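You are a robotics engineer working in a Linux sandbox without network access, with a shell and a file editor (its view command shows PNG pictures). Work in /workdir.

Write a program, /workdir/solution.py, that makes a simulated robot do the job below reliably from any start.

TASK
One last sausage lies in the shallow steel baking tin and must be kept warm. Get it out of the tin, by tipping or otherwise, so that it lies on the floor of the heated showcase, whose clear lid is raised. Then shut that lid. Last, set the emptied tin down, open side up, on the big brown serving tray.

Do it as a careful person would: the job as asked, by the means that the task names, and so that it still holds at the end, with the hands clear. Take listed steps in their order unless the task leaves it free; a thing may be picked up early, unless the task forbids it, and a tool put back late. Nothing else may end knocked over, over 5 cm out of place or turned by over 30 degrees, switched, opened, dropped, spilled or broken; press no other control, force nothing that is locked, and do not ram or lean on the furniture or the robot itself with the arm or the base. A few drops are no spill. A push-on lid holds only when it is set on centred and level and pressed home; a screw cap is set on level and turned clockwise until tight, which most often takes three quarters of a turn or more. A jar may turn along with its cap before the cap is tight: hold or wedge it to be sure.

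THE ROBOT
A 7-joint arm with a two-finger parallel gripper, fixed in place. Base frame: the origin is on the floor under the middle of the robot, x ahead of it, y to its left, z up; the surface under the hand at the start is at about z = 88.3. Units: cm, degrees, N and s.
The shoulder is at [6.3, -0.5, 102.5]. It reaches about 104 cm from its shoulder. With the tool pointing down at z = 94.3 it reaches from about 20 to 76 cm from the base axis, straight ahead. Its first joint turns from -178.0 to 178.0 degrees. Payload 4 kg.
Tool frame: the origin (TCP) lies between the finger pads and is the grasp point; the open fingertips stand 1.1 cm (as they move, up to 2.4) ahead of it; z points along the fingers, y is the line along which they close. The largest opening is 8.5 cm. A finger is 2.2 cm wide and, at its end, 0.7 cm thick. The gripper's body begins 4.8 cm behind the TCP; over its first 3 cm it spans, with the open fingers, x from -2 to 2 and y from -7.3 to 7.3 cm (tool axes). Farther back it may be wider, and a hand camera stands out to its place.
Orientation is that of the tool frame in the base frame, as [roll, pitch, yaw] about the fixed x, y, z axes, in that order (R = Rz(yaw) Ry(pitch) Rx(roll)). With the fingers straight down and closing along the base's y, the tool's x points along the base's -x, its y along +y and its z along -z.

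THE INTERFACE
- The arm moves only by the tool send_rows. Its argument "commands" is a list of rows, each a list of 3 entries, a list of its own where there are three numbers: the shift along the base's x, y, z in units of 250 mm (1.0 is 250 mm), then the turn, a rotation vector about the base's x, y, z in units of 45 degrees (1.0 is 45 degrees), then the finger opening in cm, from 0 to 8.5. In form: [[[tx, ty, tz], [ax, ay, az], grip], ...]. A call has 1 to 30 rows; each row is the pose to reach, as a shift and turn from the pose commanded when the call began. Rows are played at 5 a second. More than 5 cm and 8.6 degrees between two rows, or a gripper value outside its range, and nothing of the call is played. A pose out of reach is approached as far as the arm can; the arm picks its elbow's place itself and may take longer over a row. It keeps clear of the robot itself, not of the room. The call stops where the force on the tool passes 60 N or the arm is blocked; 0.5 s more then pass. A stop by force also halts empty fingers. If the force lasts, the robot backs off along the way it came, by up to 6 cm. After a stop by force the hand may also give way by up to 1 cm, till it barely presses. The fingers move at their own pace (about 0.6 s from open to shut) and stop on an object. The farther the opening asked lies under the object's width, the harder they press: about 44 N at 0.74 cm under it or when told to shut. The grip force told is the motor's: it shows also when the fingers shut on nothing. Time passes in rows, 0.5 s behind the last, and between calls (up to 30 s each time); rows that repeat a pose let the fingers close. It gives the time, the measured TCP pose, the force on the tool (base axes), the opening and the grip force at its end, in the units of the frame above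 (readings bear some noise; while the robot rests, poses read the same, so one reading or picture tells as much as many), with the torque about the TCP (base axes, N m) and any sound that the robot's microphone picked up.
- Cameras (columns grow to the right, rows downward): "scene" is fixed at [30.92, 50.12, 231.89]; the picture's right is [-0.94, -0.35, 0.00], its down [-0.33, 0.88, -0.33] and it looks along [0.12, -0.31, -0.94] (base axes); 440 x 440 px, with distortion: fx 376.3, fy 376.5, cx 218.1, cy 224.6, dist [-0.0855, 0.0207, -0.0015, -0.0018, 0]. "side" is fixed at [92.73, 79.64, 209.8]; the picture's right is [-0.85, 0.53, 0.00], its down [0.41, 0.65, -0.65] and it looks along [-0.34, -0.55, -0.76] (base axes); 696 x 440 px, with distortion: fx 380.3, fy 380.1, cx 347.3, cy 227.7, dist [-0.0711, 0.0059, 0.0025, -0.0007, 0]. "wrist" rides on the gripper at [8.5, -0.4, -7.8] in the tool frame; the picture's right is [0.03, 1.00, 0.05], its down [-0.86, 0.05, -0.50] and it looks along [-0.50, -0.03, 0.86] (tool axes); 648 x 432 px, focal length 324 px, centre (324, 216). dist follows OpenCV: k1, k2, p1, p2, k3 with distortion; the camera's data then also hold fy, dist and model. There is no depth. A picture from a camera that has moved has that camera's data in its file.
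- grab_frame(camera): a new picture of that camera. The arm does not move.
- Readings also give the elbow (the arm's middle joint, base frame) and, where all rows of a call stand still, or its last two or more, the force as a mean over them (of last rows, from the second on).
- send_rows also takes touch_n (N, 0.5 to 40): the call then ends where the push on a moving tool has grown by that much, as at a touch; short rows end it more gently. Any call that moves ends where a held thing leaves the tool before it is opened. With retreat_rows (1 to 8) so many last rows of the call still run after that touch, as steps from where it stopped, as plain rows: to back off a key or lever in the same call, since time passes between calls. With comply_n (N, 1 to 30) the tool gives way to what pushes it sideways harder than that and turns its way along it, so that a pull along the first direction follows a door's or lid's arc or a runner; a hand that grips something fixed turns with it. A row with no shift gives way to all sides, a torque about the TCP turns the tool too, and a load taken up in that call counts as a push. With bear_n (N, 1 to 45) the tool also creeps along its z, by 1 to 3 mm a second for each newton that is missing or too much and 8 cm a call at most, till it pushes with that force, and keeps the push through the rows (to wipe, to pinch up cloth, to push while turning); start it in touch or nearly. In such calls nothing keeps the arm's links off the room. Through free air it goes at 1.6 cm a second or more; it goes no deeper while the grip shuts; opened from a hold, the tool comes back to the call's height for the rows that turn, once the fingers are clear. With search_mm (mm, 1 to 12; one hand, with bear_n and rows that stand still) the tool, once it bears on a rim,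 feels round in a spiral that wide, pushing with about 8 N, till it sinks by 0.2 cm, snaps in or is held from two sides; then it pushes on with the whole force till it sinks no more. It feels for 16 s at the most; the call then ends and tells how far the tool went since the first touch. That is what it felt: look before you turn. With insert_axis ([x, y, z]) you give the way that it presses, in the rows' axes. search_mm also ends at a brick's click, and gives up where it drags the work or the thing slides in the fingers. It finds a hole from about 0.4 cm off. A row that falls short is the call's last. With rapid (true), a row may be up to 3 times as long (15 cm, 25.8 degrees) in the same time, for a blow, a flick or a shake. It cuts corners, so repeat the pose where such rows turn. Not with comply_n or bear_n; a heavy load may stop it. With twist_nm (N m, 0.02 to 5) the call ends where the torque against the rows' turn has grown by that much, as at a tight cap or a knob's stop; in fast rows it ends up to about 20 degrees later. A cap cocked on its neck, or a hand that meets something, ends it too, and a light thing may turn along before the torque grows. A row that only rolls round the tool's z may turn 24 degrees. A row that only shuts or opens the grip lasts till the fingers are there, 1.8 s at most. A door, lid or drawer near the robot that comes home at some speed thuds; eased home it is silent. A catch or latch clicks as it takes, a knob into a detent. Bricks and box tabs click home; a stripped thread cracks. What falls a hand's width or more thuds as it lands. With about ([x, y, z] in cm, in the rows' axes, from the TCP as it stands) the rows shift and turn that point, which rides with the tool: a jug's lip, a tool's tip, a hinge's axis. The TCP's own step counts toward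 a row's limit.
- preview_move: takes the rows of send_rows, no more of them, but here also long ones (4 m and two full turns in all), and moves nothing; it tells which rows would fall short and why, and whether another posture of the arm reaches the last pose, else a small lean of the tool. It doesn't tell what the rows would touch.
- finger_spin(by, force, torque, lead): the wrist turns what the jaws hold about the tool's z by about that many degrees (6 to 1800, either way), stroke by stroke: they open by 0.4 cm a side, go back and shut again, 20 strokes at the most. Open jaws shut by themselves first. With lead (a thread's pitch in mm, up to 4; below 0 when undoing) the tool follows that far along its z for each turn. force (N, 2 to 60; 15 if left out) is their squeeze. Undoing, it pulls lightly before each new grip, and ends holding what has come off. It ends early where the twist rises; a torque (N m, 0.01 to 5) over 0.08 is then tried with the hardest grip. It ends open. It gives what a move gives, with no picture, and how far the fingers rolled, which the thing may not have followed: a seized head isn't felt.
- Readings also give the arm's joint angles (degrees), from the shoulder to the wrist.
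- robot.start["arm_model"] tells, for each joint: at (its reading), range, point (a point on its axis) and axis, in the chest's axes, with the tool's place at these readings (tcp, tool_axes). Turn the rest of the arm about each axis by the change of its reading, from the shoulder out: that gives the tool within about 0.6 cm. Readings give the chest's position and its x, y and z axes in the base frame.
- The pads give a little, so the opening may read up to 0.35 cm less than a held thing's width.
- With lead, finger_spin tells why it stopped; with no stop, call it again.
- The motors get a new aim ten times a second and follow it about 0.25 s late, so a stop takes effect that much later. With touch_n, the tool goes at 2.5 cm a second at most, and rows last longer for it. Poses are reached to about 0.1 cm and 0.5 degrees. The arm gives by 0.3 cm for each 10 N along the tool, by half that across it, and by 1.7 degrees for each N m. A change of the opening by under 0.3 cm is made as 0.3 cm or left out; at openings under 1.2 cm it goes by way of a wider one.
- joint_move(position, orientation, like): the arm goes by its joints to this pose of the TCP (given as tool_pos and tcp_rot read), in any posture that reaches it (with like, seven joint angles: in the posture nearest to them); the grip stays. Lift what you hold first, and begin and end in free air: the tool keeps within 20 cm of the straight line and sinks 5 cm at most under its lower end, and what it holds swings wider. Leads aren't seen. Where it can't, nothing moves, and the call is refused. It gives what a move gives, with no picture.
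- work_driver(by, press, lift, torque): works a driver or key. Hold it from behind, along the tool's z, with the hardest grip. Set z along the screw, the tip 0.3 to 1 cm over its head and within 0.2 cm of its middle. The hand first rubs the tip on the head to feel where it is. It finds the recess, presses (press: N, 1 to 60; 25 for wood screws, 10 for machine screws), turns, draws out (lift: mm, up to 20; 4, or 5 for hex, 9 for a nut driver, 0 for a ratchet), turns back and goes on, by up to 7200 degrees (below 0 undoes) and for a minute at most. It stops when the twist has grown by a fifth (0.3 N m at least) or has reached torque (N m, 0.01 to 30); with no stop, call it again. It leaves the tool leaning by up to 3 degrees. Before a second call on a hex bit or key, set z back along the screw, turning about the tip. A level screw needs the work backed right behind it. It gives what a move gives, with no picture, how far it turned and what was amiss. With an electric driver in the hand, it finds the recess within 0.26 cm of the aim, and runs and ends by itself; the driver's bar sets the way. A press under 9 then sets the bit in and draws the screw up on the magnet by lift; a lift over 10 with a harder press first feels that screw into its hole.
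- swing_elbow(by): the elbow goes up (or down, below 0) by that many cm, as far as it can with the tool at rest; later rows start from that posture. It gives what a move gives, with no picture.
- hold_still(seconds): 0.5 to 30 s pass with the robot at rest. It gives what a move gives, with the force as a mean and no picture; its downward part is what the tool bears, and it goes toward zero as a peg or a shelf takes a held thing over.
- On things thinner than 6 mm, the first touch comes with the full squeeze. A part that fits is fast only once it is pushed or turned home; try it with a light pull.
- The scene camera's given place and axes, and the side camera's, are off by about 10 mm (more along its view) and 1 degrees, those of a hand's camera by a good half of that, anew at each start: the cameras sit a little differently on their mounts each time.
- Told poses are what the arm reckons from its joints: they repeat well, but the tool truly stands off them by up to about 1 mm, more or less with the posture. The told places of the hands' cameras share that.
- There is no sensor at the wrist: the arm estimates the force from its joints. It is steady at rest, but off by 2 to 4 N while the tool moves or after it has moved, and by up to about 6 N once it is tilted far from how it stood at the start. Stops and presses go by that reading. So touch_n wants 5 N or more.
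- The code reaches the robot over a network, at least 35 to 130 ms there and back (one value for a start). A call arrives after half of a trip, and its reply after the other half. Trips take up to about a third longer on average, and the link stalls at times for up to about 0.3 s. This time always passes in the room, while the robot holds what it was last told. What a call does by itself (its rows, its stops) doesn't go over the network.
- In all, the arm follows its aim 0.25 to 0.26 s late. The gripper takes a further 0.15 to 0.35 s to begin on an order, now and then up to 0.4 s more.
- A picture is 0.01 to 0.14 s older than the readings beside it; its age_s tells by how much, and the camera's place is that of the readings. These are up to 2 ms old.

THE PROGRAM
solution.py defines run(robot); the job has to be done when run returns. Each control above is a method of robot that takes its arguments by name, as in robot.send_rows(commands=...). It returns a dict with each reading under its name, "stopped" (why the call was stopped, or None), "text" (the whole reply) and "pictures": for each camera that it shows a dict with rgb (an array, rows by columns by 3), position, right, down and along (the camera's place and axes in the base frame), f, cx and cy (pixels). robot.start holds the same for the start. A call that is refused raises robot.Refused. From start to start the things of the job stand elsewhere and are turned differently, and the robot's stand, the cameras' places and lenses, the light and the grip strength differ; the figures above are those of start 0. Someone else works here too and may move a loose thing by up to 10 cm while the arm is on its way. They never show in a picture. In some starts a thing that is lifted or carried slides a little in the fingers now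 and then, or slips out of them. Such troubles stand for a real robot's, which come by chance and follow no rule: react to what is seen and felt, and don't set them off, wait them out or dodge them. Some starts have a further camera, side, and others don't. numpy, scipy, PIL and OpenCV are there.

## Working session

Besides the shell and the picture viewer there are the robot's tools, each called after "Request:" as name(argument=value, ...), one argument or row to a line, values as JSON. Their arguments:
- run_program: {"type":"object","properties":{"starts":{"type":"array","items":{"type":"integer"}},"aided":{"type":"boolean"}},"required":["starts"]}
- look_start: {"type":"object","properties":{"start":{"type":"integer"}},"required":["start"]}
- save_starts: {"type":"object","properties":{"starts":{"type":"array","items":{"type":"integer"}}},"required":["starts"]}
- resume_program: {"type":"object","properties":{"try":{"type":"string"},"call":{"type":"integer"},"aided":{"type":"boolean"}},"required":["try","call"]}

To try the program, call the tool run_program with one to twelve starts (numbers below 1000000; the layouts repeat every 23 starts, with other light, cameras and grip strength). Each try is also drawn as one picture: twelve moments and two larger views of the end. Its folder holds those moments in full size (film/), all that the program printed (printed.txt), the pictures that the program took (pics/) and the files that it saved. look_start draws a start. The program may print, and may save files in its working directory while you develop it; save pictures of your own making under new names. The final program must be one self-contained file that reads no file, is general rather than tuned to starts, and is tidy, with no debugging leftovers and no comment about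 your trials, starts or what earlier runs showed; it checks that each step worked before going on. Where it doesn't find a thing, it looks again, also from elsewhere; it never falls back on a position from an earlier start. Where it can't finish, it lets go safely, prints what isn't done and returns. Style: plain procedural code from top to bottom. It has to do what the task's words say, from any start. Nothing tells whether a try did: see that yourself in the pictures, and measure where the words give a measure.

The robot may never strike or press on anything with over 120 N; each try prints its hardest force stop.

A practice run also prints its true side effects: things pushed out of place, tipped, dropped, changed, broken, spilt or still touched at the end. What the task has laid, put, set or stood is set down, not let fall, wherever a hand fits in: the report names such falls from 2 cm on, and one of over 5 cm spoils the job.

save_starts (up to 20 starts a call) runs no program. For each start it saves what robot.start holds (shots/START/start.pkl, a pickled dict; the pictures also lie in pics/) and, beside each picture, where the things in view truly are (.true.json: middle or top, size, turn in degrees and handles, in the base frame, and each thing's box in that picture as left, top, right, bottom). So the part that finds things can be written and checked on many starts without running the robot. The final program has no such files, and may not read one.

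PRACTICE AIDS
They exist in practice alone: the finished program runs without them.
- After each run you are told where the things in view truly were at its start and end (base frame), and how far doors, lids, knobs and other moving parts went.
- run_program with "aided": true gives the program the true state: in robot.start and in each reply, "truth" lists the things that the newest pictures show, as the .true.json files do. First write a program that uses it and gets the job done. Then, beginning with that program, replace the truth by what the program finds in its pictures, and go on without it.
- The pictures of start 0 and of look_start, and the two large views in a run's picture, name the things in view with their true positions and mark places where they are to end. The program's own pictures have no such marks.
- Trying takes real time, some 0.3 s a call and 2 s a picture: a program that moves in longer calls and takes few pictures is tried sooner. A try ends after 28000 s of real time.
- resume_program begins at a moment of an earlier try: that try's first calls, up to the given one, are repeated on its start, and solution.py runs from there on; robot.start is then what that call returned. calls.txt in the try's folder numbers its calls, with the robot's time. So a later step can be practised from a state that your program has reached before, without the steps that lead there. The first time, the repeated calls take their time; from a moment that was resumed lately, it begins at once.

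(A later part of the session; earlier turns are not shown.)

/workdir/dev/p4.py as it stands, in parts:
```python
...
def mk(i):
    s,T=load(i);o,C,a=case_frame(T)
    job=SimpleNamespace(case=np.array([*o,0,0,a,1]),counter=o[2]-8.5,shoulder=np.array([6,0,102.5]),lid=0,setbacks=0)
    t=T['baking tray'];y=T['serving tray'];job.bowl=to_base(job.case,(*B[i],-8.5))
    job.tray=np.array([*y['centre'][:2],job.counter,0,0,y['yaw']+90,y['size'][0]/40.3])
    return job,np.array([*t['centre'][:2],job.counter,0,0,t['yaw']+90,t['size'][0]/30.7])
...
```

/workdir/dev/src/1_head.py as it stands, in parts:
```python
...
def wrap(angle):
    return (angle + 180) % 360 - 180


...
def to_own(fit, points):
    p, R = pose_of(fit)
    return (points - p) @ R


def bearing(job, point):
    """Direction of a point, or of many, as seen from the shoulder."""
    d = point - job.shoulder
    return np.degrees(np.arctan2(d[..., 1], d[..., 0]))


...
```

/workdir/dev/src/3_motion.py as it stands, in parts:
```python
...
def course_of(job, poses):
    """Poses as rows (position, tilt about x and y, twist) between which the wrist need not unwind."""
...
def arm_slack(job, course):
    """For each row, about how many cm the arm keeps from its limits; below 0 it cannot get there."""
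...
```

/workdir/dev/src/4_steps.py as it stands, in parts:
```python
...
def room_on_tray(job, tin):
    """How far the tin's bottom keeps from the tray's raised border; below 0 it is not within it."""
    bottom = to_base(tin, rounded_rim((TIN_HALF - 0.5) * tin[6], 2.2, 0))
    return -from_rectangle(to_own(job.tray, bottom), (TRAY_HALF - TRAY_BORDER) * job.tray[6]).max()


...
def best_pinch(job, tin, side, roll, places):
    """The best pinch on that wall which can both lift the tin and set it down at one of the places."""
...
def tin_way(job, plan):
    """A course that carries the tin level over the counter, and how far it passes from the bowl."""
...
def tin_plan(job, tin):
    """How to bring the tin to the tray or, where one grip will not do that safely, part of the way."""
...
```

```bash
cd /workdir/dev && cat src/4_steps.py
```

```text
# ---------------------------------------------------------------- looking round

def change_posture(job, p, R):
    """Go by the joints to a pose in free air, with the elbow raised and the wrist unwound."""
    plain = np.array([bearing(job, p), -13, 0, 93, 0, 100, 0])
    for share in (1, 1, 0.5, 1, 0.5, 1):
        off = plain - job.joints
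        if abs(off).max() < 12:
            return
        with suppress(job.robot.Refused):
            stopped = note(job, job.robot.joint_move(
                position=p.tolist(), orientation=Rotation.from_matrix(R).as_euler("xyz", degrees=True).tolist(),
                like=(job.joints + share * off).tolist()))
            if share == 1 and not stopped:
                return


def straighten_arm(job):
    """Go to a resting pose near the robot and take up the plain posture there."""
    rest = around(job, job.case[5] + 25, 21, 29.5), hand(job.case[5] + 25, 0)
    try:
        travel(job, rest)
    except Setback:
        change_posture(job, job.p + 6 * UP, job.R)
        travel(job, rest)
    change_posture(job, *rest)


def draw_back(job):
    """Bring the hand near the robot and unwind it, so that its camera faces outward."""
    first = course_of(job, [(job.p, job.R)])[0]
    rest = around(job, 0, 21, 29.5)
    unwound = 360 * round((first[5] - job.joints[6]) / 360)
    go(job, np.array([first, [*rest[:2], *first[2:]], [*rest, 0, 0, unwound]]), 4)
    change_posture(job, rest, hand(0, 0))


def look_out(job, direction, radius, height, lean, roll=0.0, aside=0.0):
    """A picture from near the robot in that direction."""
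    move(job, (around(job, direction, radius, height), hand(direction + aside, lean, roll)), step=4)
    return snapshot(job)


def look_at(job, point, distance):
    """A picture of a point from as nearly above it as the arm and the showcase allow."""
    options = []
    for aside, lean, farther in product((0, -25, 25, -50, 50), (5, 15, 30, 45, 60, 75), (0, 6, 14)):
        R = hand(bearing(job, point) + aside, lean)
        pose = (point - R @ (CAMERA_PLACE + (distance + farther) * CAMERA_ALONG), R)
        drawback = abs(lean - 22) / 15 + abs(aside) / 40 + farther / 8
        options.append(SimpleNamespace(poses=[pose], drawback=drawback))
    view = roomiest(job, options, hand_balls(8.5), 2)
    if view is None:
        return snapshot(job)
    travel(job, view.poses[0])
    set_fingers(job, 8.5, rows=1)
    return snapshot(job)


def spots_to_search(job, likely):
    """The likely place first, then places all over the counter and the showcase's floor."""
    low = -FLOOR_HEIGHT
    others = to_base(job.case, [(-35, 35, low), (-35, 5, low), (-5, 12, 0), (-32, 62, low),
                                (-5, 60, low), (-35, -22, low), (-5, -12, 0)])
    return list(others) if likely is None else [likely, *sorted(others, key=lambda p: np.linalg.norm(p - likely))]


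def survey(job):
    """Find the showcase, its lid, the tray and the bowl, and calibrate the hand camera on the way."""
    def facing_robot(fits):
        distance = np.linalg.norm(fits[:, :2] - job.shoulder[:2], axis=1)
        return (distance < 105) & (distance * np.cos(np.radians(bearing(job, fits[:, :3]) - fits[:, 5])) > 50)

    def in_reach(fits):
        return np.linalg.norm(fits[:, :2] - job.shoulder[:2], axis=1) < 108

    job.case, job.mount = None, np.zeros(6)
    if job.setbacks:
        fixed = [name for name in job.robot.start["pictures"] if name != "wrist"]
        pictures = [job.robot.grab_frame(camera=name)["pictures"][name] for name in fixed]
        pictures += [look_out(job, direction, 23, 40, 70) for direction in (30, -15, -60)]
    else:
        pictures = [picture for name, picture in job.robot.start["pictures"].items() if name != "wrist"]
    rough, _ = search(CASE_WHOLE, pictures, [50, 0, job.counter + FLOOR_HEIGHT, 0, 0, 0, 1],
                      [55, 100, 1, 0, 0, 75, 0], facing_robot, 150000)

    ahead = bearing(job, rough[:3])
    move(job, (around(job, (bearing(job, job.p) + ahead + 90) / 2, 24, 34), hand(ahead + 45, 25)), step=4)
    pictures = [look_out(job, ahead + left, 25, 38.5, 55) for left in (90, 45, 0)]
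    pictures += [look_out(job, ahead, 27, 30.5, 45, roll, aside) for roll, aside in ((-80, -10), (80, -25))]
    pictures.append(look_out(job, ahead, 26, 44.5, 85))
    rough, _ = search(CASE_SHARP, pictures[1:], rough, [8, 8, 2.5, 0, 0, 6, 0])
    case, mount = fit_case_and_mount(pictures[1:], rough)
    pictures = [remounted(picture, mount) for picture in pictures]
    if agreement(CASE_SHARP, pictures[1:], case[None], 0.1)[0] < 0.45:
        raise Setback("the showcase is not in sight")
    job.case, job.mount, job.counter = case, mount, case[2] - FLOOR_HEIGHT

    everywhere = [50, 0, job.counter, 0, 0, 0, 1.03]
    job.tray, _ = search(TRAY, pictures[:3], everywhere, [65, 110, 0, 0, 0, 95, 0.12], in_reach, 100000)
    bowl, score = search(BOWL, pictures[:3], everywhere, [55, 90, 0, 0, 0, 0, 0.08], in_reach)
    job.bowl = bowl[:3] if score > 0.35 else None
    sausages = [sausage for picture in pictures[:3] if (sausage := sausage_in(job, picture))]
    if sausages:
        job.sausage_spot = job.tin_spot = min(sausages, key=lambda sausage: sausage.oddness).middle
    look_at_lid(job, 13)


# ---------------------------------------------------------------- carrying

def holding(job):
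    return job.held is not None and job.squeeze > 1 and job.gap > 0.15


def in_tool(pose, balls):
    return np.column_stack([(balls[:, :3] - pose[0]) @ pose[1], balls[:, 3]])


def take(job, middle, balls):
    """Note that the fingers hold a thing with that middle, filled by those balls (base frame)."""
    job.set_down = False
    job.held = SimpleNamespace(origin=(job.p, job.R), middle=(middle - job.p) @ job.R,
                               balls=in_tool((job.p, job.R), balls))


def release(job):
    set_fingers(job, min(8.5, job.gap + 1.4))
    job.held = None


def let_go(job):
    """Put what the hand still holds back where it came from, and get the fingers clear."""
    with suppress(Setback, job.robot.Refused):
        if holding(job):
            travel(job, raised(job.held.origin, 6), job.held.balls, step=2.5)
    with suppress(job.robot.Refused):
        if holding(job):
            feel(job, (job.counter - job.p[2]) * UP, step=0.5)
        release(job)
        if job.case is not None:
            feel(job, -3.5 * job.R[:, 2], force=12, step=0.5)


# ---------------------------------------------------------------- the sausage

def find_sausage(job):
    for spot in spots_to_search(job, job.sausage_spot):
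        if sausage := sausage_in(job, look_at(job, spot, 27)):
            job.sausage_spot = sausage.middle
            return sausage
    raise Setback("the sausage is not in sight")


def sausage_hold(job, sausage):
    """The best way to take the sausage across its middle, or None."""
    options = []
    for end, lean, along, sway in product((0, 180), range(-10, 45, 5), (0, -2, 2), (0, -15, 15)):
        R = hand(sausage.heading + end, lean, 0, sway)
        tip = sausage.middle + turn(z=sausage.heading) @ [along, 0, -1.1 + 0.02 * (abs(lean) + 2 * abs(sway))]
        pose = backed((tip, R), fingertip(4))
        options.append(SimpleNamespace(pose=pose, lean=lean, sway=sway, poses=[raised(pose, 1.5), raised(pose, 6)],
                                       drawback=abs(lean - 15) / 12 + abs(along) / 2 + abs(sway) / 8))
    return roomiest(job, options, hand_balls(4.5), 0.7)


def close_gently(job, width):
    """Close in small stages until the pads press just enough. Each stage starts from wider open."""
    for opening in np.arange(width + 0.5, 0.55 * width, -0.11):
        stage = [[[0, 0, 0], [0, 0, 0], float(value)] for value in (opening + 0.5, opening, opening, opening)]
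        job.opening = opening
        note(job, job.robot.send_rows(commands=stage))
        if job.squeeze > 3:
            return
    raise Setback("the fingers closed beside the sausage")


def pick_sausage(job, sausage):
    """Take the sausage as it lies at the last moment. Gives the hold used."""
    for _ in range(5):
        hold = sausage_hold(job, sausage)
        if hold is None:
            raise Setback("the hand cannot get at the sausage")
        job.opening = 5.5
        travel(job, raised(hold.pose, 6))
        before, sausage = sausage, sausage_in(job, snapshot(job))
        if sausage is None:
            sausage = find_sausage(job)
        elif np.linalg.norm(sausage.middle - before.middle) < 1 and abs(wrap(2 * (sausage.heading - before.heading))) < 12:
            break
    else:
        raise Setback("the sausage does not lie still")
    job.sausage_spot = sausage.middle
    pose = (hold.pose[0] + sausage.middle - before.middle, hold.pose[1])
    job.opening = sausage.width + (RANDOM.uniform(1, 3) if job.setbacks else 2.3)
    move(job, raised(pose, 4.5))
    if not feel(job, -6 * UP, step=0.4) or job.p[2] > pose[0][2] + 1.6:
        raise Setback("the fingers did not get down beside the sausage")
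    move(job, raised((job.p, pose[1]), 0.3))
    close_gently(job, sausage.width)
    line = np.outer([-4, 0, 4], turn(z=sausage.heading)[:, 0]) + sausage.middle
    take(job, sausage.middle, np.column_stack([line, [1.4] * 3]))
    return hold


def lay_sausage(job, hold):
    """Carry the held sausage in under the raised lid and lay it on the showcase's floor."""
    options = []
    for x, y, heading, more in product((-3, -6, -9, -11), range(-10, 21, 5), range(-45, 46, 15), (0, 10)):
        lean = hold.lean + more
        tip = to_base(job.case, (x, y, 0.3 + 0.02 * (abs(lean) + 2 * abs(hold.sway))))
        pose = backed((tip, hand(job.case[5] + heading, lean, 0, hold.sway)), fingertip(2))
        drawback = abs(x + 6) / 6 + abs(y - 10) / 30 + abs(heading) / 60 + more / 8
        options.append(SimpleNamespace(pose=pose, poses=[raised(pose, 3.5)], drawback=drawback))
    place = roomiest(job, options, hand_balls(4), 1)
    if place is None:
        raise Setback("the showcase's floor is out of reach")
    try:
        move(job, raised(job.held.origin, 4.5), step=1.5)
        if holding(job):
            travel(job, place.poses[0], job.held.balls, step=2.5)
        if not holding(job):
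            raise Setback("the sausage slipped out")
        if not feel(job, -5 * UP, step=0.25) or job.p[2] > place.pose[0][2] + 1.8:
            raise Setback("the sausage did not come down on the floor")
    finally:
        job.sausage_spot = surface_under(job, job.p + job.R @ job.held.middle)
    job.set_down = holding(job)
    release(job)
    move(job, place.poses[0])


def put_sausage_in(job):
    straighten_arm(job)
    sausage = find_sausage(job)
    if sausage.inside and (job.set_down or job.setbacks > 3 or sausage_hold(job, sausage) is None):
        return
    lay_sausage(job, pick_sausage(job, sausage))
    if not find_sausage(job).inside:
        raise Setback("the sausage is not in the showcase")


# ---------------------------------------------------------------- the lid

def handle_way(job):
    """Poses that keep the handle between the fingers all the way down from where the lid stands."""
    angles = np.linspace(job.lid, 0, 13)
    bars = [to_base(lid_fit(job, angle), HANDLE) for angle in angles]
    options = []
    for roll, aside, first, last in product((90, -90), range(-40, 21, 10), (100, 90, 80, 70, 60), (70, 60, 50, 40)):
        leans = np.interp(angles, [0, max(job.lid, 40)], [last, first])
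        poses = [backed((bar, hand(job.case[5], lean, roll, aside)), 0.7) for bar, lean in zip(bars, leans)]
        options.append(SimpleNamespace(
            arc=poses, poses=[backed(poses[0], 13), *poses, backed(poses[-1], 7)],
            drawback=abs(aside) / 20 + abs(first - 72) / 20 + abs(last - 65) / 15 + (roll < 0) / 2))
    balls = hand_balls(3.4)
    way = roomiest(job, options, balls[balls[:, 3] > 2], 0.5, np.r_[job.lid, angles, 0])
    if way is None:
        raise Setback("the lid's handle is out of reach")
    return way.arc


def look_at_lid(job, distance, earlier=()):
    """Measure the lid's angle from that far before its handle. Gives the pictures used."""
    job.opening = 3.4
    travel(job, backed(handle_way(job)[0], distance))
    pictures = [*earlier, snapshot(job)]
    fit, score = search(LID, pictures, lid_fit(job, 39), [0, 0, 0, 0, 42, 0, 0])
    if score < 0.15:
        raise Setback("the lid's handle is not in sight")
    job.lid = max(fit[4], 0)
    return pictures


def shut_lid(job):
    """Lead the lid down by its handle, held loosely, and press it home."""
    straighten_arm(job)
    look_at_lid(job, 7, look_at_lid(job, 13))
    arc = handle_way(job)
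    round_bar = raised(arc[0], 0.5)
    travel(job, backed(round_bar, 5))
    if feel(job, round_bar[0] - job.p, force=12, step=0.5) and np.linalg.norm(job.p - round_bar[0]) > 0.8:
        raise Setback("the fingers did not get round the handle")
    set_fingers(job, 2.2)
    job.opening = 1.6
    move(job, arc[0])
    move(job, *arc, step=1.2)
    home = unit(to_base(lid_fit(job, -1), HANDLE) - to_base(lid_fit(job, 0), HANDLE))
    across = job.R[:, 1] * np.sign(job.R[:, 1] @ home)
    pressed = feel(job, 2.5 * unit(home + 2 * across), force=min(12 + 8 * job.setbacks, 36), step=0.2)
    move(job, arc[-1])
    set_fingers(job, 3.4)
    move(job, backed(arc[-1], 7))
    job.lid = 0
    look_at_lid(job, 13, [snapshot(job)])
    if job.lid > 1.5 or not pressed:
        raise Setback("the lid is not quite shut")


# ---------------------------------------------------------------- the tin

def find_tray(job):
    for spot in spots_to_search(job, job.tray[:3]):
        tray, score = search(TRAY, [look_at(job, spot, 48)], [*spot[:2], job.counter, 0, 0, 0, 1.03],
                             [20, 20, 0, 0, 0, 95, 0.12])
        if score > 0.35:
            job.tray = tray
            return
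    raise Setback("the serving tray is not in sight")


def find_tin(job):
    """Look for the tin; the bowl's place is brought up to date from the same picture."""
    for spot in spots_to_search(job, job.tin_spot):
        picture = look_at(job, spot, 32)
        bowl, score = search(BOWL, [picture], [*spot[:2], job.counter, 0, 0, 0, 1], [35, 35, 0, 0, 0, 0, 0.08])
        if score > 0.45:
            job.bowl = bowl[:3]
        if (tin := tin_in(job, picture, spot)) is not None:
            job.tin_spot = tin[:3]
            return tin
    raise Setback("the tin is not in sight")


def tin_from_near(job, tin):
    """The tin's fit from close above, once two pictures in a row agree on it."""
    picture = look_at(job, tin[:3], 20)
    for _ in range(6):
        before, tin = tin, tin_in(job, picture, tin[:3])
        if tin is None:
            tin = find_tin(job)
        if np.linalg.norm(tin[:2] - before[:2]) < 0.6:
            job.tin_spot = tin[:3]
            return tin
        picture = look_at(job, tin[:3], 20)
    raise Setback("the tin does not lie still")


def room_on_tray(job, tin):
    """How far the tin's bottom keeps from the tray's raised border; below 0 it is not within it."""
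    bottom = to_base(tin, rounded_rim((TIN_HALF - 0.5) * tin[6], 2.2, 0))
    return -from_rectangle(to_own(job.tray, bottom), (TRAY_HALF - TRAY_BORDER) * job.tray[6]).max()


def from_bowl(job, tins):
    """For fits of the tin, how far it keeps from the bowl as seen from above."""
    if job.bowl is None:
        return np.full(len(tins), np.inf)
    bowl = about_upright(-tins[:, 5]).apply(job.bowl - tins[:, :3])
    return from_rectangle(bowl, TIN_HALF * tins[:, 6:]) - BOWL_RADIUS


def places_on_tray(job, tin):
    """Fits of the tin within the tray, each with its drawback."""
    outward = turn(z=bearing(job, job.tray[:3]))[:, 0]
    places = []
    for end, skew, nearer in product((0, 180), (0, -10, 10), (0, 1.2, 2.4)):
        place = np.array([*job.tray[:3] + TRAY_FLOOR * UP - nearer * outward, 0, 0, job.tray[5] + end + skew, tin[6]])
        if (room := room_on_tray(job, place)) > 0.9:
            places.append((place, -room / 2.5))
    return places


def places_on_the_way(job, tin):
    """Free fits on the counter, nearer to the tray, where the tin can rest for a change of grip."""
    spots = to_base(job.case, RANDOM.uniform((-35, 35, -FLOOR_HEIGHT), (-5, 70, -FLOOR_HEIGHT), (1500, 3)))
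    fits = np.array([[*spot, 0, 0, RANDOM.uniform(0, 360), tin[6]] for spot in spots])
    places = []
    for fit in fits[(from_bowl(job, fits) > 2) & (np.linalg.norm(spots - tin[:3], axis=1) > 5)]:
        rim = placed(TIN, fit)[:, :3]
        room = min(from_rectangle(to_own(job.case, rim) - CASE_BOXES[0].mean(0), np.ptp(CASE_BOXES[0], axis=0)[:2] / 2).min(),
                   from_rectangle(to_own(job.tray, rim), TRAY_HALF * job.tray[6]).min() + 1)
        if room > 2.5:
            places.append((fit, np.linalg.norm(fit[:3] - job.tray[:3]) / 10 - min(room, 6) / 3))
    return sorted(places, key=lambda place: place[1])[:24]


def pinch(tin, side, lean, roll, sway):
    """The pose that pinches the middle of one of the tin's long walls, right down to its foot."""
    p, R = pose_of(tin)
    R = R @ turn(z=side)
    tip = p + R @ [0.62 - TIN_HALF[0] * tin[6], 0, 0.2 + 1.1 * abs(np.sin(np.radians(sway)))]
    return backed((tip, R @ hand(0, lean, roll, sway)), fingertip(0))


def best_pinch(job, tin, side, roll, places):
    """The best pinch on that wall which can both lift the tin and set it down at one of the places."""
    aloft = tin + [*CARRY_HEIGHT * UP, 0, 0, 0, 0]
    if -34 < to_own(job.case, tin[:3])[0] < -25:
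        aloft[:3] -= 2 * turn(z=job.case[5])[:, 0]
    options = []
    for sway, (target, drawback) in product(range(-40, 41, 10), places):
        lifted, place = (pinch(fit, side, TIN_WALL_LEAN + TIN_SAG, roll, sway) for fit in (aloft, target))
        for lean in (20, 12, 5):
            pose = pinch(tin, side, lean, roll, sway)
            options.append(SimpleNamespace(
                pose=pose, aloft=aloft, lifted=lifted, target=target, place=place, grip=(side, lean, roll, sway),
                poses=[raised(pose, 1.5), raised(pose, 6), lifted, raised(place, CARRY_HEIGHT), raised(place, 1.5)],
                drawback=drawback + (TIN_WALL_LEAN - lean) / 15 + (sway / 22) ** 2))
    return roomiest(job, options, hand_balls(2.4), 0.5)


def tin_way(job, plan):
    """A course that carries the tin level over the counter, and how far it passes from the bowl."""
    first, last = course_of(job, [plan.lifted, raised(plan.place, CARRY_HEIGHT)])
    start, end = plan.aloft, plan.target + [*CARRY_HEIGHT * UP, 0, 0, 0, 0]
    end[5] = start[5] + last[5] - first[5]
    nearest_edge = min(-37, to_own(job.case, start[:3])[0])

    def as_course(fits):
        turned = about_upright(fits[:, 5] - start[5])
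        return np.column_stack([fits[:, :3] + turned.apply(first[:3] - start[:3]),
                                turned.apply(first[3:])[:, :2], first[5] + fits[:, 5] - start[5]])

    def risk(fits):
        return (np.maximum(0, nearest_edge - to_own(job.case, fits[:, :3])[:, 0]) ** 2
                + np.maximum(0, 1.5 - from_bowl(job, fits)) ** 2)

    balls = np.vstack([hand_balls(0.5), in_tool(plan.place, tin_balls(plan.target))])
    fits = free_way(job, np.array([start, end]), [1, 1, 0, 0, 0, 5, 0], balls, as_course, risk)
    return as_course(fits), from_bowl(job, fits).min()


def tin_plan(job, tin):
    """How to bring the tin to the tray or, where one grip will not do that safely, part of the way."""
    plans = []
    for places, detour in ((places_on_tray, 0), (places_on_the_way, 2)):
        if any(plan.drawback < 2.5 for plan in plans) or not (targets := places(job, tin)):
            continue
        for side, roll in product((0, 180), (90, -90)):
            if plan := best_pinch(job, tin, side, roll, targets):
                with suppress(Setback):
                    plan.way, beside_bowl = tin_way(job, plan)
                    plan.drawback += detour + 1.5 * max(0, -1 - beside_bowl)
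                    plan.beside = beside_bowl
                    plans.append(plan)
    if not plans:
        raise Setback("no grip on the tin reaches the tray")
    return min(plans, key=lambda plan: plan.drawback)


def pick_tin(job, tin):
    """Pinch the tin's wall where it is at the last moment. Gives the plan for the rest of the way."""
    for _ in range(3):
        tin = tin_from_near(job, tin)
        plan = tin_plan(job, tin)
        job.opening = 2.6
        travel(job, raised(plan.pose, 5))
        if still_there(TIN, snapshot(job), tin):
            break
    move(job, raised(plan.pose, 3.5))
    for job.opening, step in ((2.6, 0.4), (1.25, 0.2)):
        if job.opening < 2:
            set_fingers(job, job.opening, rows=1)
        if not feel(job, (plan.pose[0][2] - 1.3 - job.p[2]) * UP, step=step):
            raise Setback("the fingers found nothing under the tin's wall")
    set_fingers(job, 0, rows=4)
    take(job, tin[:3], tin_balls(tin))
    if not holding(job) or job.gap > 1:
        raise Setback("the fingers missed the tin's wall")
    return plan


def set_tin_down(job, plan):
    """Carry the held tin to its place and lower it until it is borne there."""
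    try:
        move(job, plan.lifted, step=1.2)
        if holding(job):
            go(job, plan.way, 2.5)
        if not holding(job):
            raise Setback("the tin slipped out")
        snapshot(job)
        move(job, raised(plan.place, 2.5), step=1.5)
        feel(job, -3.6 * UP, force=8, step=0.25)
    finally:
        job.tin_spot = surface_under(job, job.p + job.R @ job.held.middle)
    job.set_down = holding(job) and job.p[2] < plan.place[0][2] + 2
    release(job)
    move(job, backed((job.p, job.R), 3), raised(backed((job.p, job.R), 3), 3), step=1.2)


def put_tin_on_tray(job):
    for _ in range(4):
        if not job.set_down or np.linalg.norm(job.tin_spot - job.tray[:3]) > 6:
            straighten_arm(job)
        find_tray(job)
        tin = find_tin(job)
        if room_on_tray(job, tin) > 0 and (job.set_down or job.setbacks > 3):
            return
        set_tin_down(job, pick_tin(job, tin))
    raise Setback("the tin is not within the tray")


# ---------------------------------------------------------------- the job

def attempt(job, step):
    """Do a step, anew after each setback. Tells whether it worked in the end."""
    job.set_down = False
    for job.setbacks in range(7):
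        try:
            step(job)
            return True
        except (Setback, job.robot.Refused) as setback:
            print(f"{step.__name__}: {setback}")
            let_go(job)
    return False


def run(robot):
    job = SimpleNamespace(
        robot=robot, opening=8.5, mount=np.zeros(6), counter=COUNTER_ABOUT, setbacks=0, held=None,
        shoulder=np.add(robot.start["chest position"], [*robot.start["arm_model"]["point"][0][:2], 0]),
        case=None, lid=55, tray=None, bowl=None, sausage_spot=None, tin_spot=None, set_down=False)
    note(job, robot.start)
    tasks = [(put_sausage_in, "laying the sausage in the showcase"), (shut_lid, "shutting the lid"),
             (put_tin_on_tray, "setting the tin on the serving tray")]
    if attempt(job, draw_back) and attempt(job, survey):
        while tasks and attempt(job, tasks[0][0]):
            tasks.pop(0)
        attempt(job, straighten_arm)
    print("Not done: " + ", ".join(name for _, name in tasks) + "." if tasks else "The job is done.")
```

```bash
cd /workdir/dev && cat src/9_debug.py; cat p4.py; cat lg.sh; cat common.py; cat snaps.py
```

```text
import time as _time
np.set_printoptions(precision=2, suppress=True, linewidth=200)
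_T = {}
_LOG = []
_last = {}
def _log(*a):
    with open("log.txt", "a") as f:
        print("t%.0f" % _last.get("clock", 0), *a, file=f)
def _wrap(name, after):
    inner = globals()[name]
    def outer(*a, **k):
        t = _time.time()
        try:
            r = inner(*a, **k)
        except Exception as e:
            _log(name, "RAISED", repr(e)[:150]); raise
        s = after(r, *a, **k)
        if s is not None: _log(name, s, "(%.0fs)" % (_time.time() - t))
        return r
    outer.__name__ = name
    globals()[name] = outer
def _truth(r):
    for o in r.get("truth") or []: _T[o["name"]] = o
def _t(n):
    o = _T.get(n)
    if not o: return ""
    return " TRUE %s" % o["now"] if "now" in o else " TRUE %s yaw %s tilt %s" % (o["centre"], o["yaw"], o["tilt"])
def _note(r, job, reply):
    _last.update(reply); _truth(reply)
    for l in reply["text"].split("\n"):
        if "sound" in l or "hear" in l: _log("SOUND", l)
def _state(job):
    return "p %s gap %.2f %.1fN F %s q %s" % (job.p, job.gap, job.squeeze, _last["wrist_force"], np.round(job.joints).astype(int))
_wrap("note", _note)
_names = {id(CASE_WHOLE): "case", id(CASE_SHARP): "case2", id(LID): "showcase lid", id(TIN): "baking tray", id(TRAY): "serving tray", id(BOWL): "bowl"}
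_wrap("search", lambda r, o, *a, **k: "%s %s %.2f%s" % (_names.get(id(o)), r[0], r[1], _t(_names.get(id(o)))))
_wrap("fit_case_and_mount", lambda r, *a: "%s %s %s" % (*r, _T.get("heated showcase floor", {}).get("top", "")))
_wrap("sausage_in", lambda r, *a: r and "%s w%.2f h%.0f o%.2f %s%s" % (r.middle, r.width, r.heading, r.oddness, r.inside, _t("sausage")))
_wrap("follow", lambda r, job, c, *a, **k: "%s -> %s | %s | %s" % (k or "", c[-1].round(1), _state(job), (r or "")[:60]))
_wrap("set_fingers", lambda r, job, o, **k: "%.2f %s" % (o, _state(job)) if o < 8 else None)
_wrap("close_gently", lambda r, job, o: _state(job))
_wrap("tin_plan", lambda r, job, tin: "grip %s bowl %.1f d %.1f room %.1f %s" % (r.grip, r.beside, r.drawback, room_on_tray(job, r.target), r.target))
_wrap("still_there", lambda r, *a: r)
_PICS = []
def _snap(r, job):
    import pickle
    _PICS.append(dict({k: v for k, v in r.items() if k not in ("rgb", "hidden")}, tool=(job.p, job.R, job.gap), truth=dict(_T),
                      job={k: v for k, v in vars(job).items() if k != "robot"}))
    pickle.dump(_PICS, open("snaps.pkl", "wb"))
    return len(_PICS)
_wrap("snapshot", _snap)
for _n in ("survey", "put_sausage_in", "shut_lid", "put_tin_on_tray"): _wrap(_n, lambda r, job: "==== DONE")
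_run = run
class _Robot:
    def __init__(s, r): s.r = r
    def __getattr__(s, n): return getattr(s.r, n)
    def grab_frame(s, **k):
        r = s.r.grab_frame(**k); _truth(r); return r
def run(robot):
    _run(_Robot(robot))
from snaps import *
from common import load,case_frame
import time
B=pickle.load(open('bowls.pkl','rb'));rng=np.random.default_rng(int(sys.argv[1]))
def mk(i):
    s,T=load(i);o,C,a=case_frame(T)
    job=SimpleNamespace(case=np.array([*o,0,0,a,1]),counter=o[2]-8.5,shoulder=np.array([6,0,102.5]),lid=0,setbacks=0)
    t=T['baking tray'];y=T['serving tray'];job.bowl=to_base(job.case,(*B[i],-8.5))
    job.tray=np.array([*y['centre'][:2],job.counter,0,0,y['yaw']+90,y['size'][0]/40.3])
    return job,np.array([*t['centre'][:2],job.counter,0,0,t['yaw']+90,t['size'][0]/30.7])
def shifted(job,tin):
    while 1:
        t=tin+[*(turn(z=rng.uniform(0,360))[:,0]*rng.uniform(4,10)),0,0,rng.normal()*3,0]
        b=tin_balls(t)[:,:3];c=to_own(job.case,b)
        if to_own(job.case,t[:3])[0]>-41 and not((c[:,0]>-21.2)&(c[:,1]<31.2)).any() and np.linalg.norm((b-job.bowl)[:,:2],axis=1).min()>6.6: return t
if __name__=='__main__':
  ims=[]
  for i in range(int(sys.argv[1]),23,2):
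    job,tin0=mk(i);l='%d'%i;t0=time.time()
    for k in range(int(sys.argv[2])):
        tin=shifted(job,tin0) if k else tin0;l+=' |'
        im=np.zeros((330,330,3),np.uint8);f=lambda X:(np.array([300,90])-3*to_own(job.case,X)[...,1::-1]).astype(np.int32)
        for leg in range(3):
            try: plan=tin_plan(job,tin)
            except Setback: l+=' NONE%s'%to_own(job.case,tin[:3])[:2].round();break
            l+=' %s:%.0f'%(plan.grip,plan.beside);tin=plan.target
            p,R=poses_of(plan.way);b=in_tool(plan.place,tin_balls(plan.target))[:,:3]@R.transpose(0,2,1)+p[:,None]
            for x in b[::3]: cv2.polylines(im,[f(x)],True,(200*leg,160,0))
            cv2.polylines(im,[f(p)],False,(0,0,255),2)
            if room_on_tray(job,tin)>0:break
        cv2.circle(im,tuple(map(int,f(job.bowl))),20,(255,255,255),2);cv2.rectangle(im,(207,15),(400,153),(255,255,255),2);cv2.circle(im,tuple(map(int,f(job.shoulder))),5,(0,0,255),2);cv2.polylines(im,[f(placed(TRAY,job.tray)[:,:3])],True,(255,255,255))
        if k==0: cv2.imwrite('out/w%02d.png'%i,im)
    print(l,'%.0fs'%(time.time()-t0),flush=True)
#!/bin/sh
# usage: lg.sh run from_pattern [grep pattern]
sed -n "/$2/,\$p" /workdir/runs/$1/log.txt | sed 's/  */ /g; s/stopped in row \([0-9]*\): the force.*(/TOUCH \1 (/; s/ ([0-9]*s*)*$//; s/ 0\. 0\. / /' | grep -v "roomiest {'drawback" | grep -E "${3:-.}" | cut -c1-210
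import pickle,json,glob,numpy as np,cv2
def load(i):
    s=pickle.load(open(f'/workdir/shots/{i}/start.pkl','rb'))
    T={}
    for f in glob.glob(f'/workdir/shots/{i}/pics/*.true.json'):
        for o in json.load(open(f))['things']: T[o['name']]=o
    return s,T
def proj(p,X):
    X=np.asarray(X,float); d=X-np.array(p['position'])
    x=d@np.array(p['right']);y=d@np.array(p['down']);z=d@np.array(p['along'])
    x=x/z;y=y/z
    if p.get('dist') is not None:
        k1,k2,p1,p2,k3=p['dist'];r=x*x+y*y;g=1+k1*r+k2*r*r+k3*r**3
        x,y=x*g+2*p1*x*y+p2*(r+2*x*x),y*g+p1*(r+2*y*y)+2*p2*x*y
    return np.stack([p['cx']+p['f']*x,p['cy']+p.get('fy',p['f'])*y],-1)
def case_frame(T):
    l=T['showcase lid'];f=T['heated showcase floor']
    d=np.array(l['pivot'])-np.array(l['handles'][0]);a=np.arctan2(d[1],d[0])
    R=np.array([[np.cos(a),-np.sin(a),0],[np.sin(a),np.cos(a),0],[0,0,1]])
    return np.array(f['top']),R,np.degrees(a)
def loadpic(f):
    p=json.load(open(f.replace('.png','.json')))
    for k in('position','right','down','along'):p[k]=np.array(p[k])
    p['rgb']=cv2.imread(f)[:,:,::-1].copy();return p
import pickle,glob,cv2,sys
exec(''.join(open('/workdir/dev/src/%s.py'%n).read() for n in('1_head','2_vision','3_motion','4_steps')))
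np.set_printoptions(precision=2,suppress=True,linewidth=200)
def snaps(run):
    S=pickle.load(open('/workdir/runs/%s/snaps.pkl'%run,'rb'));F=sorted(glob.glob('/workdir/runs/%s/pics/*wrist.png'%run))[-len(S):]
    for s,f in zip(S,F): s['file']=f
    return S
def full(s):
    if 'rgb' not in s:
        s['rgb']=cv2.imread(s['file'])[...,::-1].copy();s['hidden']=hidden_by(s,s['tool'][:2],finger_balls(s['tool'][2]));s['J']=SimpleNamespace(**s['job'])
    return s
def sheet(ims,labels,cols=4,scale=.6):
    ims=[cv2.putText(np.ascontiguousarray(i).copy(),l,(5,25),0,.8,(255,255,0),2) for i,l in zip(ims,labels)]
    ims+=[ims[0]*0]*(-len(ims)%cols)
    cv2.imwrite('/workdir/dev/out/m.png',cv2.resize(np.vstack([np.hstack(ims[i:i+cols]) for i in range(0,len(ims),cols)]),None,fx=scale,fy=scale,interpolation=cv2.INTER_AREA)[...,::-1])
def overlay(s,outline,fit,im=None,col=(0,255,0)):
    im=s['rgb'].copy() if im is None else im
    px,n,seen=drawn(s,placed(outline,fit))
    for q in px[seen]: cv2.circle(im,tuple(int(round(v)) for v in q),2,col,-1)
    return im
if __name__=='__main__':
    L=[(a.split(':')[0],int(k)) for a in sys.argv[1:] for k in a.split(':')[1].split(',')]
    sheet([full(snaps(r)[k-1])['rgb'] for r,k in L],['%s:%d'%(r[4:],k) for r,k in L])
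```

```bash
cd /workdir/dev && python3 -c "
import cv2,numpy as np
ims=[cv2.putText(cv2.imread('out/w%02d.png'%i),str(i),(5,25),0,.8,(0,255,255),2) for i in (3,15,16,7,19,4,5,1)]
cv2.imwrite('out/m.png',np.vstack([np.hstack(ims[:4]),np.hstack(ims[4:])]))"
```

```text
(no output)
```

View /workdir/dev/out/m.png

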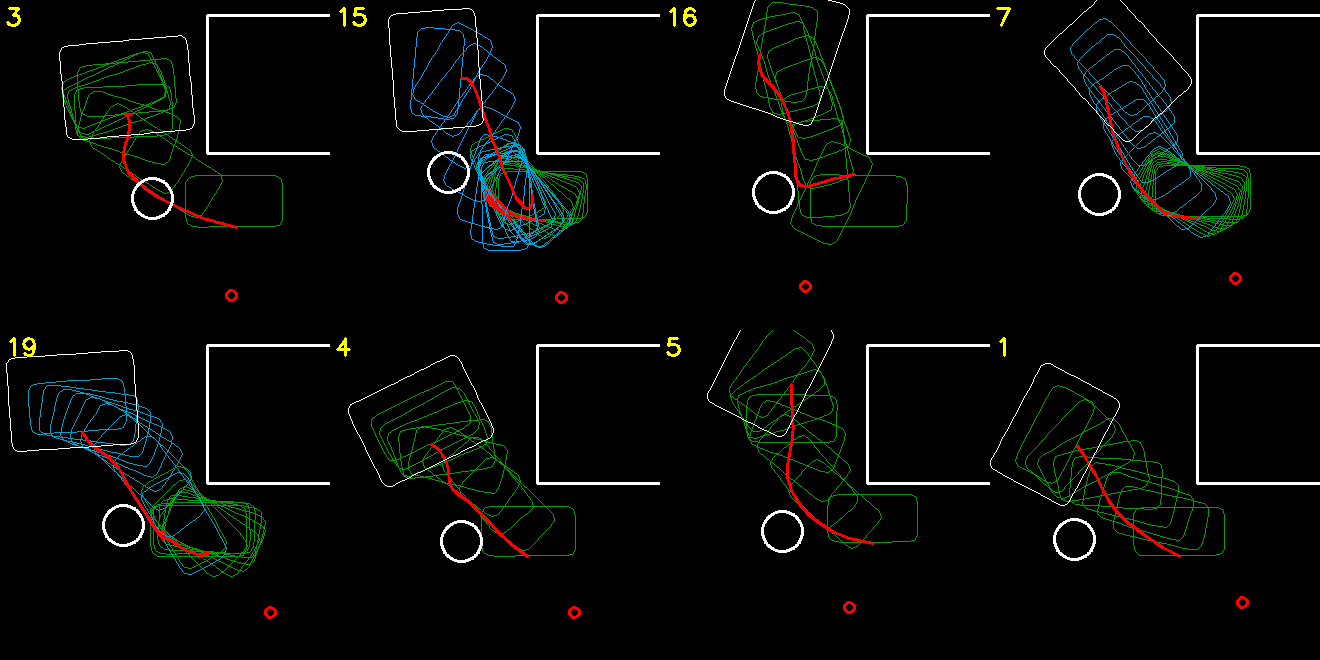

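```bash
cd /workdir/dev && cat > p5.py <<'E'
import sys;sys.argv=[sys.argv[0],'0']+sys.argv[1:]
from p4 import *
for i in map(int,sys.argv[2:]):
    job,tin=mk(i)
    print('layout',i,'tray dist',np.linalg.norm(job.tray[:2]-job.shoulder[:2]).round(1),'tray yaw rel',wrap(job.tray[5]-bearing(job,job.tray[:3])).round())
    for leg in range(2):
        for places in (places_on_tray,places_on_the_way):
            T=places(job,tin)
            for side,roll in product((0,180),(90,-90)):
                plan=T and best_pinch(job,tin,side,roll,T)
                if plan:
                    try: w,b=tin_way(job,plan)
                    except Setback: b=-99
                    print(' ',leg,places.__name__,plan.grip,'d %.1f'%plan.drawback,'bowl %.1f'%b,'slack',arm_slack(job,course_of(job,plan.poses)).round(1),to_own(job.case,plan.target[:3])[:2].round(),'room %.1f'%room_on_tray(job,plan.target))
        plan=tin_plan(job,tin);tin=plan.target
        if room_on_tray(job,tin)>0:break
E
OMP_NUM_THREADS=1 python3 p5.py 15 7 19 16 3
```

```text
layout 15 tray dist 86.7 tray yaw rel -114.0
  0 places_on_tray (0, 20, 90, -20) d 2.3 bowl -8.2 slack [1.2 1.7 1.2 1.5 3.4] [ 7. 65.] room 2.4
  0 places_on_tray (0, 20, -90, -40) d 4.8 bowl -6.7 slack [10.3 12.1 10.9  1.   1.2] [ 7. 65.] room 2.4
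  0 places_on_the_way (0, 20, 90, -10) d 6.1 bowl 3.4 slack [ 2.5  3.3  2.8 13.1  9.3] [-34.  42.] room -41.4
  0 places_on_the_way (0, 20, -90, -10) d 5.9 bowl 4.4 slack [ 2.5  5.7  4.4 11.   7.1] [-33.  35.] room -42.7
  1 places_on_tray (180, 20, 90, -30) d 2.2 bowl -6.4 slack [4.4 7.  6.9 4.3 6.1] [ 7. 65.] room 3.1
  1 places_on_the_way (0, 20, -90, -10) d 6.0 bowl 2.3 slack [11.3  9.1  7.7  9.7  5.6] [-33.  35.] room -42.2
layout 7 tray dist 80.7 tray yaw rel 104.0
  0 places_on_the_way (0, 12, 90, 0) d 7.7 bowl -4.6 slack [2.3 3.1 1.5 5.8 9. ] [-33.  38.] room -39.1
  0 places_on_the_way (0, 12, -90, -10) d 5.5 bowl 3.7 slack [ 4.9  8.   4.7 11.6 15.1] [-31.  39.] room -38.6
  1 places_on_tray (0, 20, -90, 20) d 1.4 bowl 4.2 slack [12.8 14.5 14.4  4.6  6.6] [ 8. 57.] room 2.6
  1 places_on_the_way (0, 20, -90, 0) d 5.2 bowl 4.2 slack [15.6 13.9 12.1 14.9 17.5] [-30.  40.] room -36.0
layout 19 tray dist 96.5 tray yaw rel 141.0
  0 places_on_tray (180, 20, 90, 30) d 4.7 bowl -14.2 slack [4.3 2.3 0.  0.8 2.4] [ 5. 74.] room 1.8
  0 places_on_the_way (0, 20, -90, 0) d 5.9 bowl 2.1 slack [ 5.6  8.5  8.9 12.3 15.6] [-34.  38.] room -49.6
  1 places_on_tray (0, 20, -90, 40) d 4.0 bowl 2.3 slack [ 9.1 10.9 12.3  2.1  3.6] [ 5. 75.] room 2.6
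  1 places_on_the_way (0, 12, -90, 0) d 7.1 bowl 2.3 slack [16.  13.7 10.4  2.   4.1] [-23.  43.] room -38.6
layout 16 tray dist 78.2 tray yaw rel 67.0
  0 places_on_tray (0, 5, 90, -10) d 2.0 bowl -5.8 slack [4.2 7.5 2.6 4.  6.2] [13. 58.] room 2.6
  0 places_on_tray (180, 12, -90, 40) d 5.7 bowl 0.4 slack [6.9 7.3 8.5 3.9 5.5] [13. 58.] room 2.6
  0 places_on_the_way (0, 20, 90, 0) d 6.5 bowl 2.2 slack [2.  5.3 5.6 1.6 1.1] [-28.  40.] room -38.8
  0 places_on_the_way (0, 12, -90, -10) d 6.9 bowl -7.0 slack [1.6 2.1 0.7 2.4 2.7] [-32.  44.] room -39.1
layout 3 tray dist 77.5 tray yaw rel -21.0
  0 places_on_tray (0, 12, 90, 20) d 1.9 bowl -13.4 slack [2.4 5.5 2.6 6.1 6.4] [ 1. 58.] room 3.4
  0 places_on_tray (0, 12, -90, 20) d 1.9 bowl -12.2 slack [2.4 3.7 2.5 9.1 8.8] [ 1. 58.] room 3.4
```

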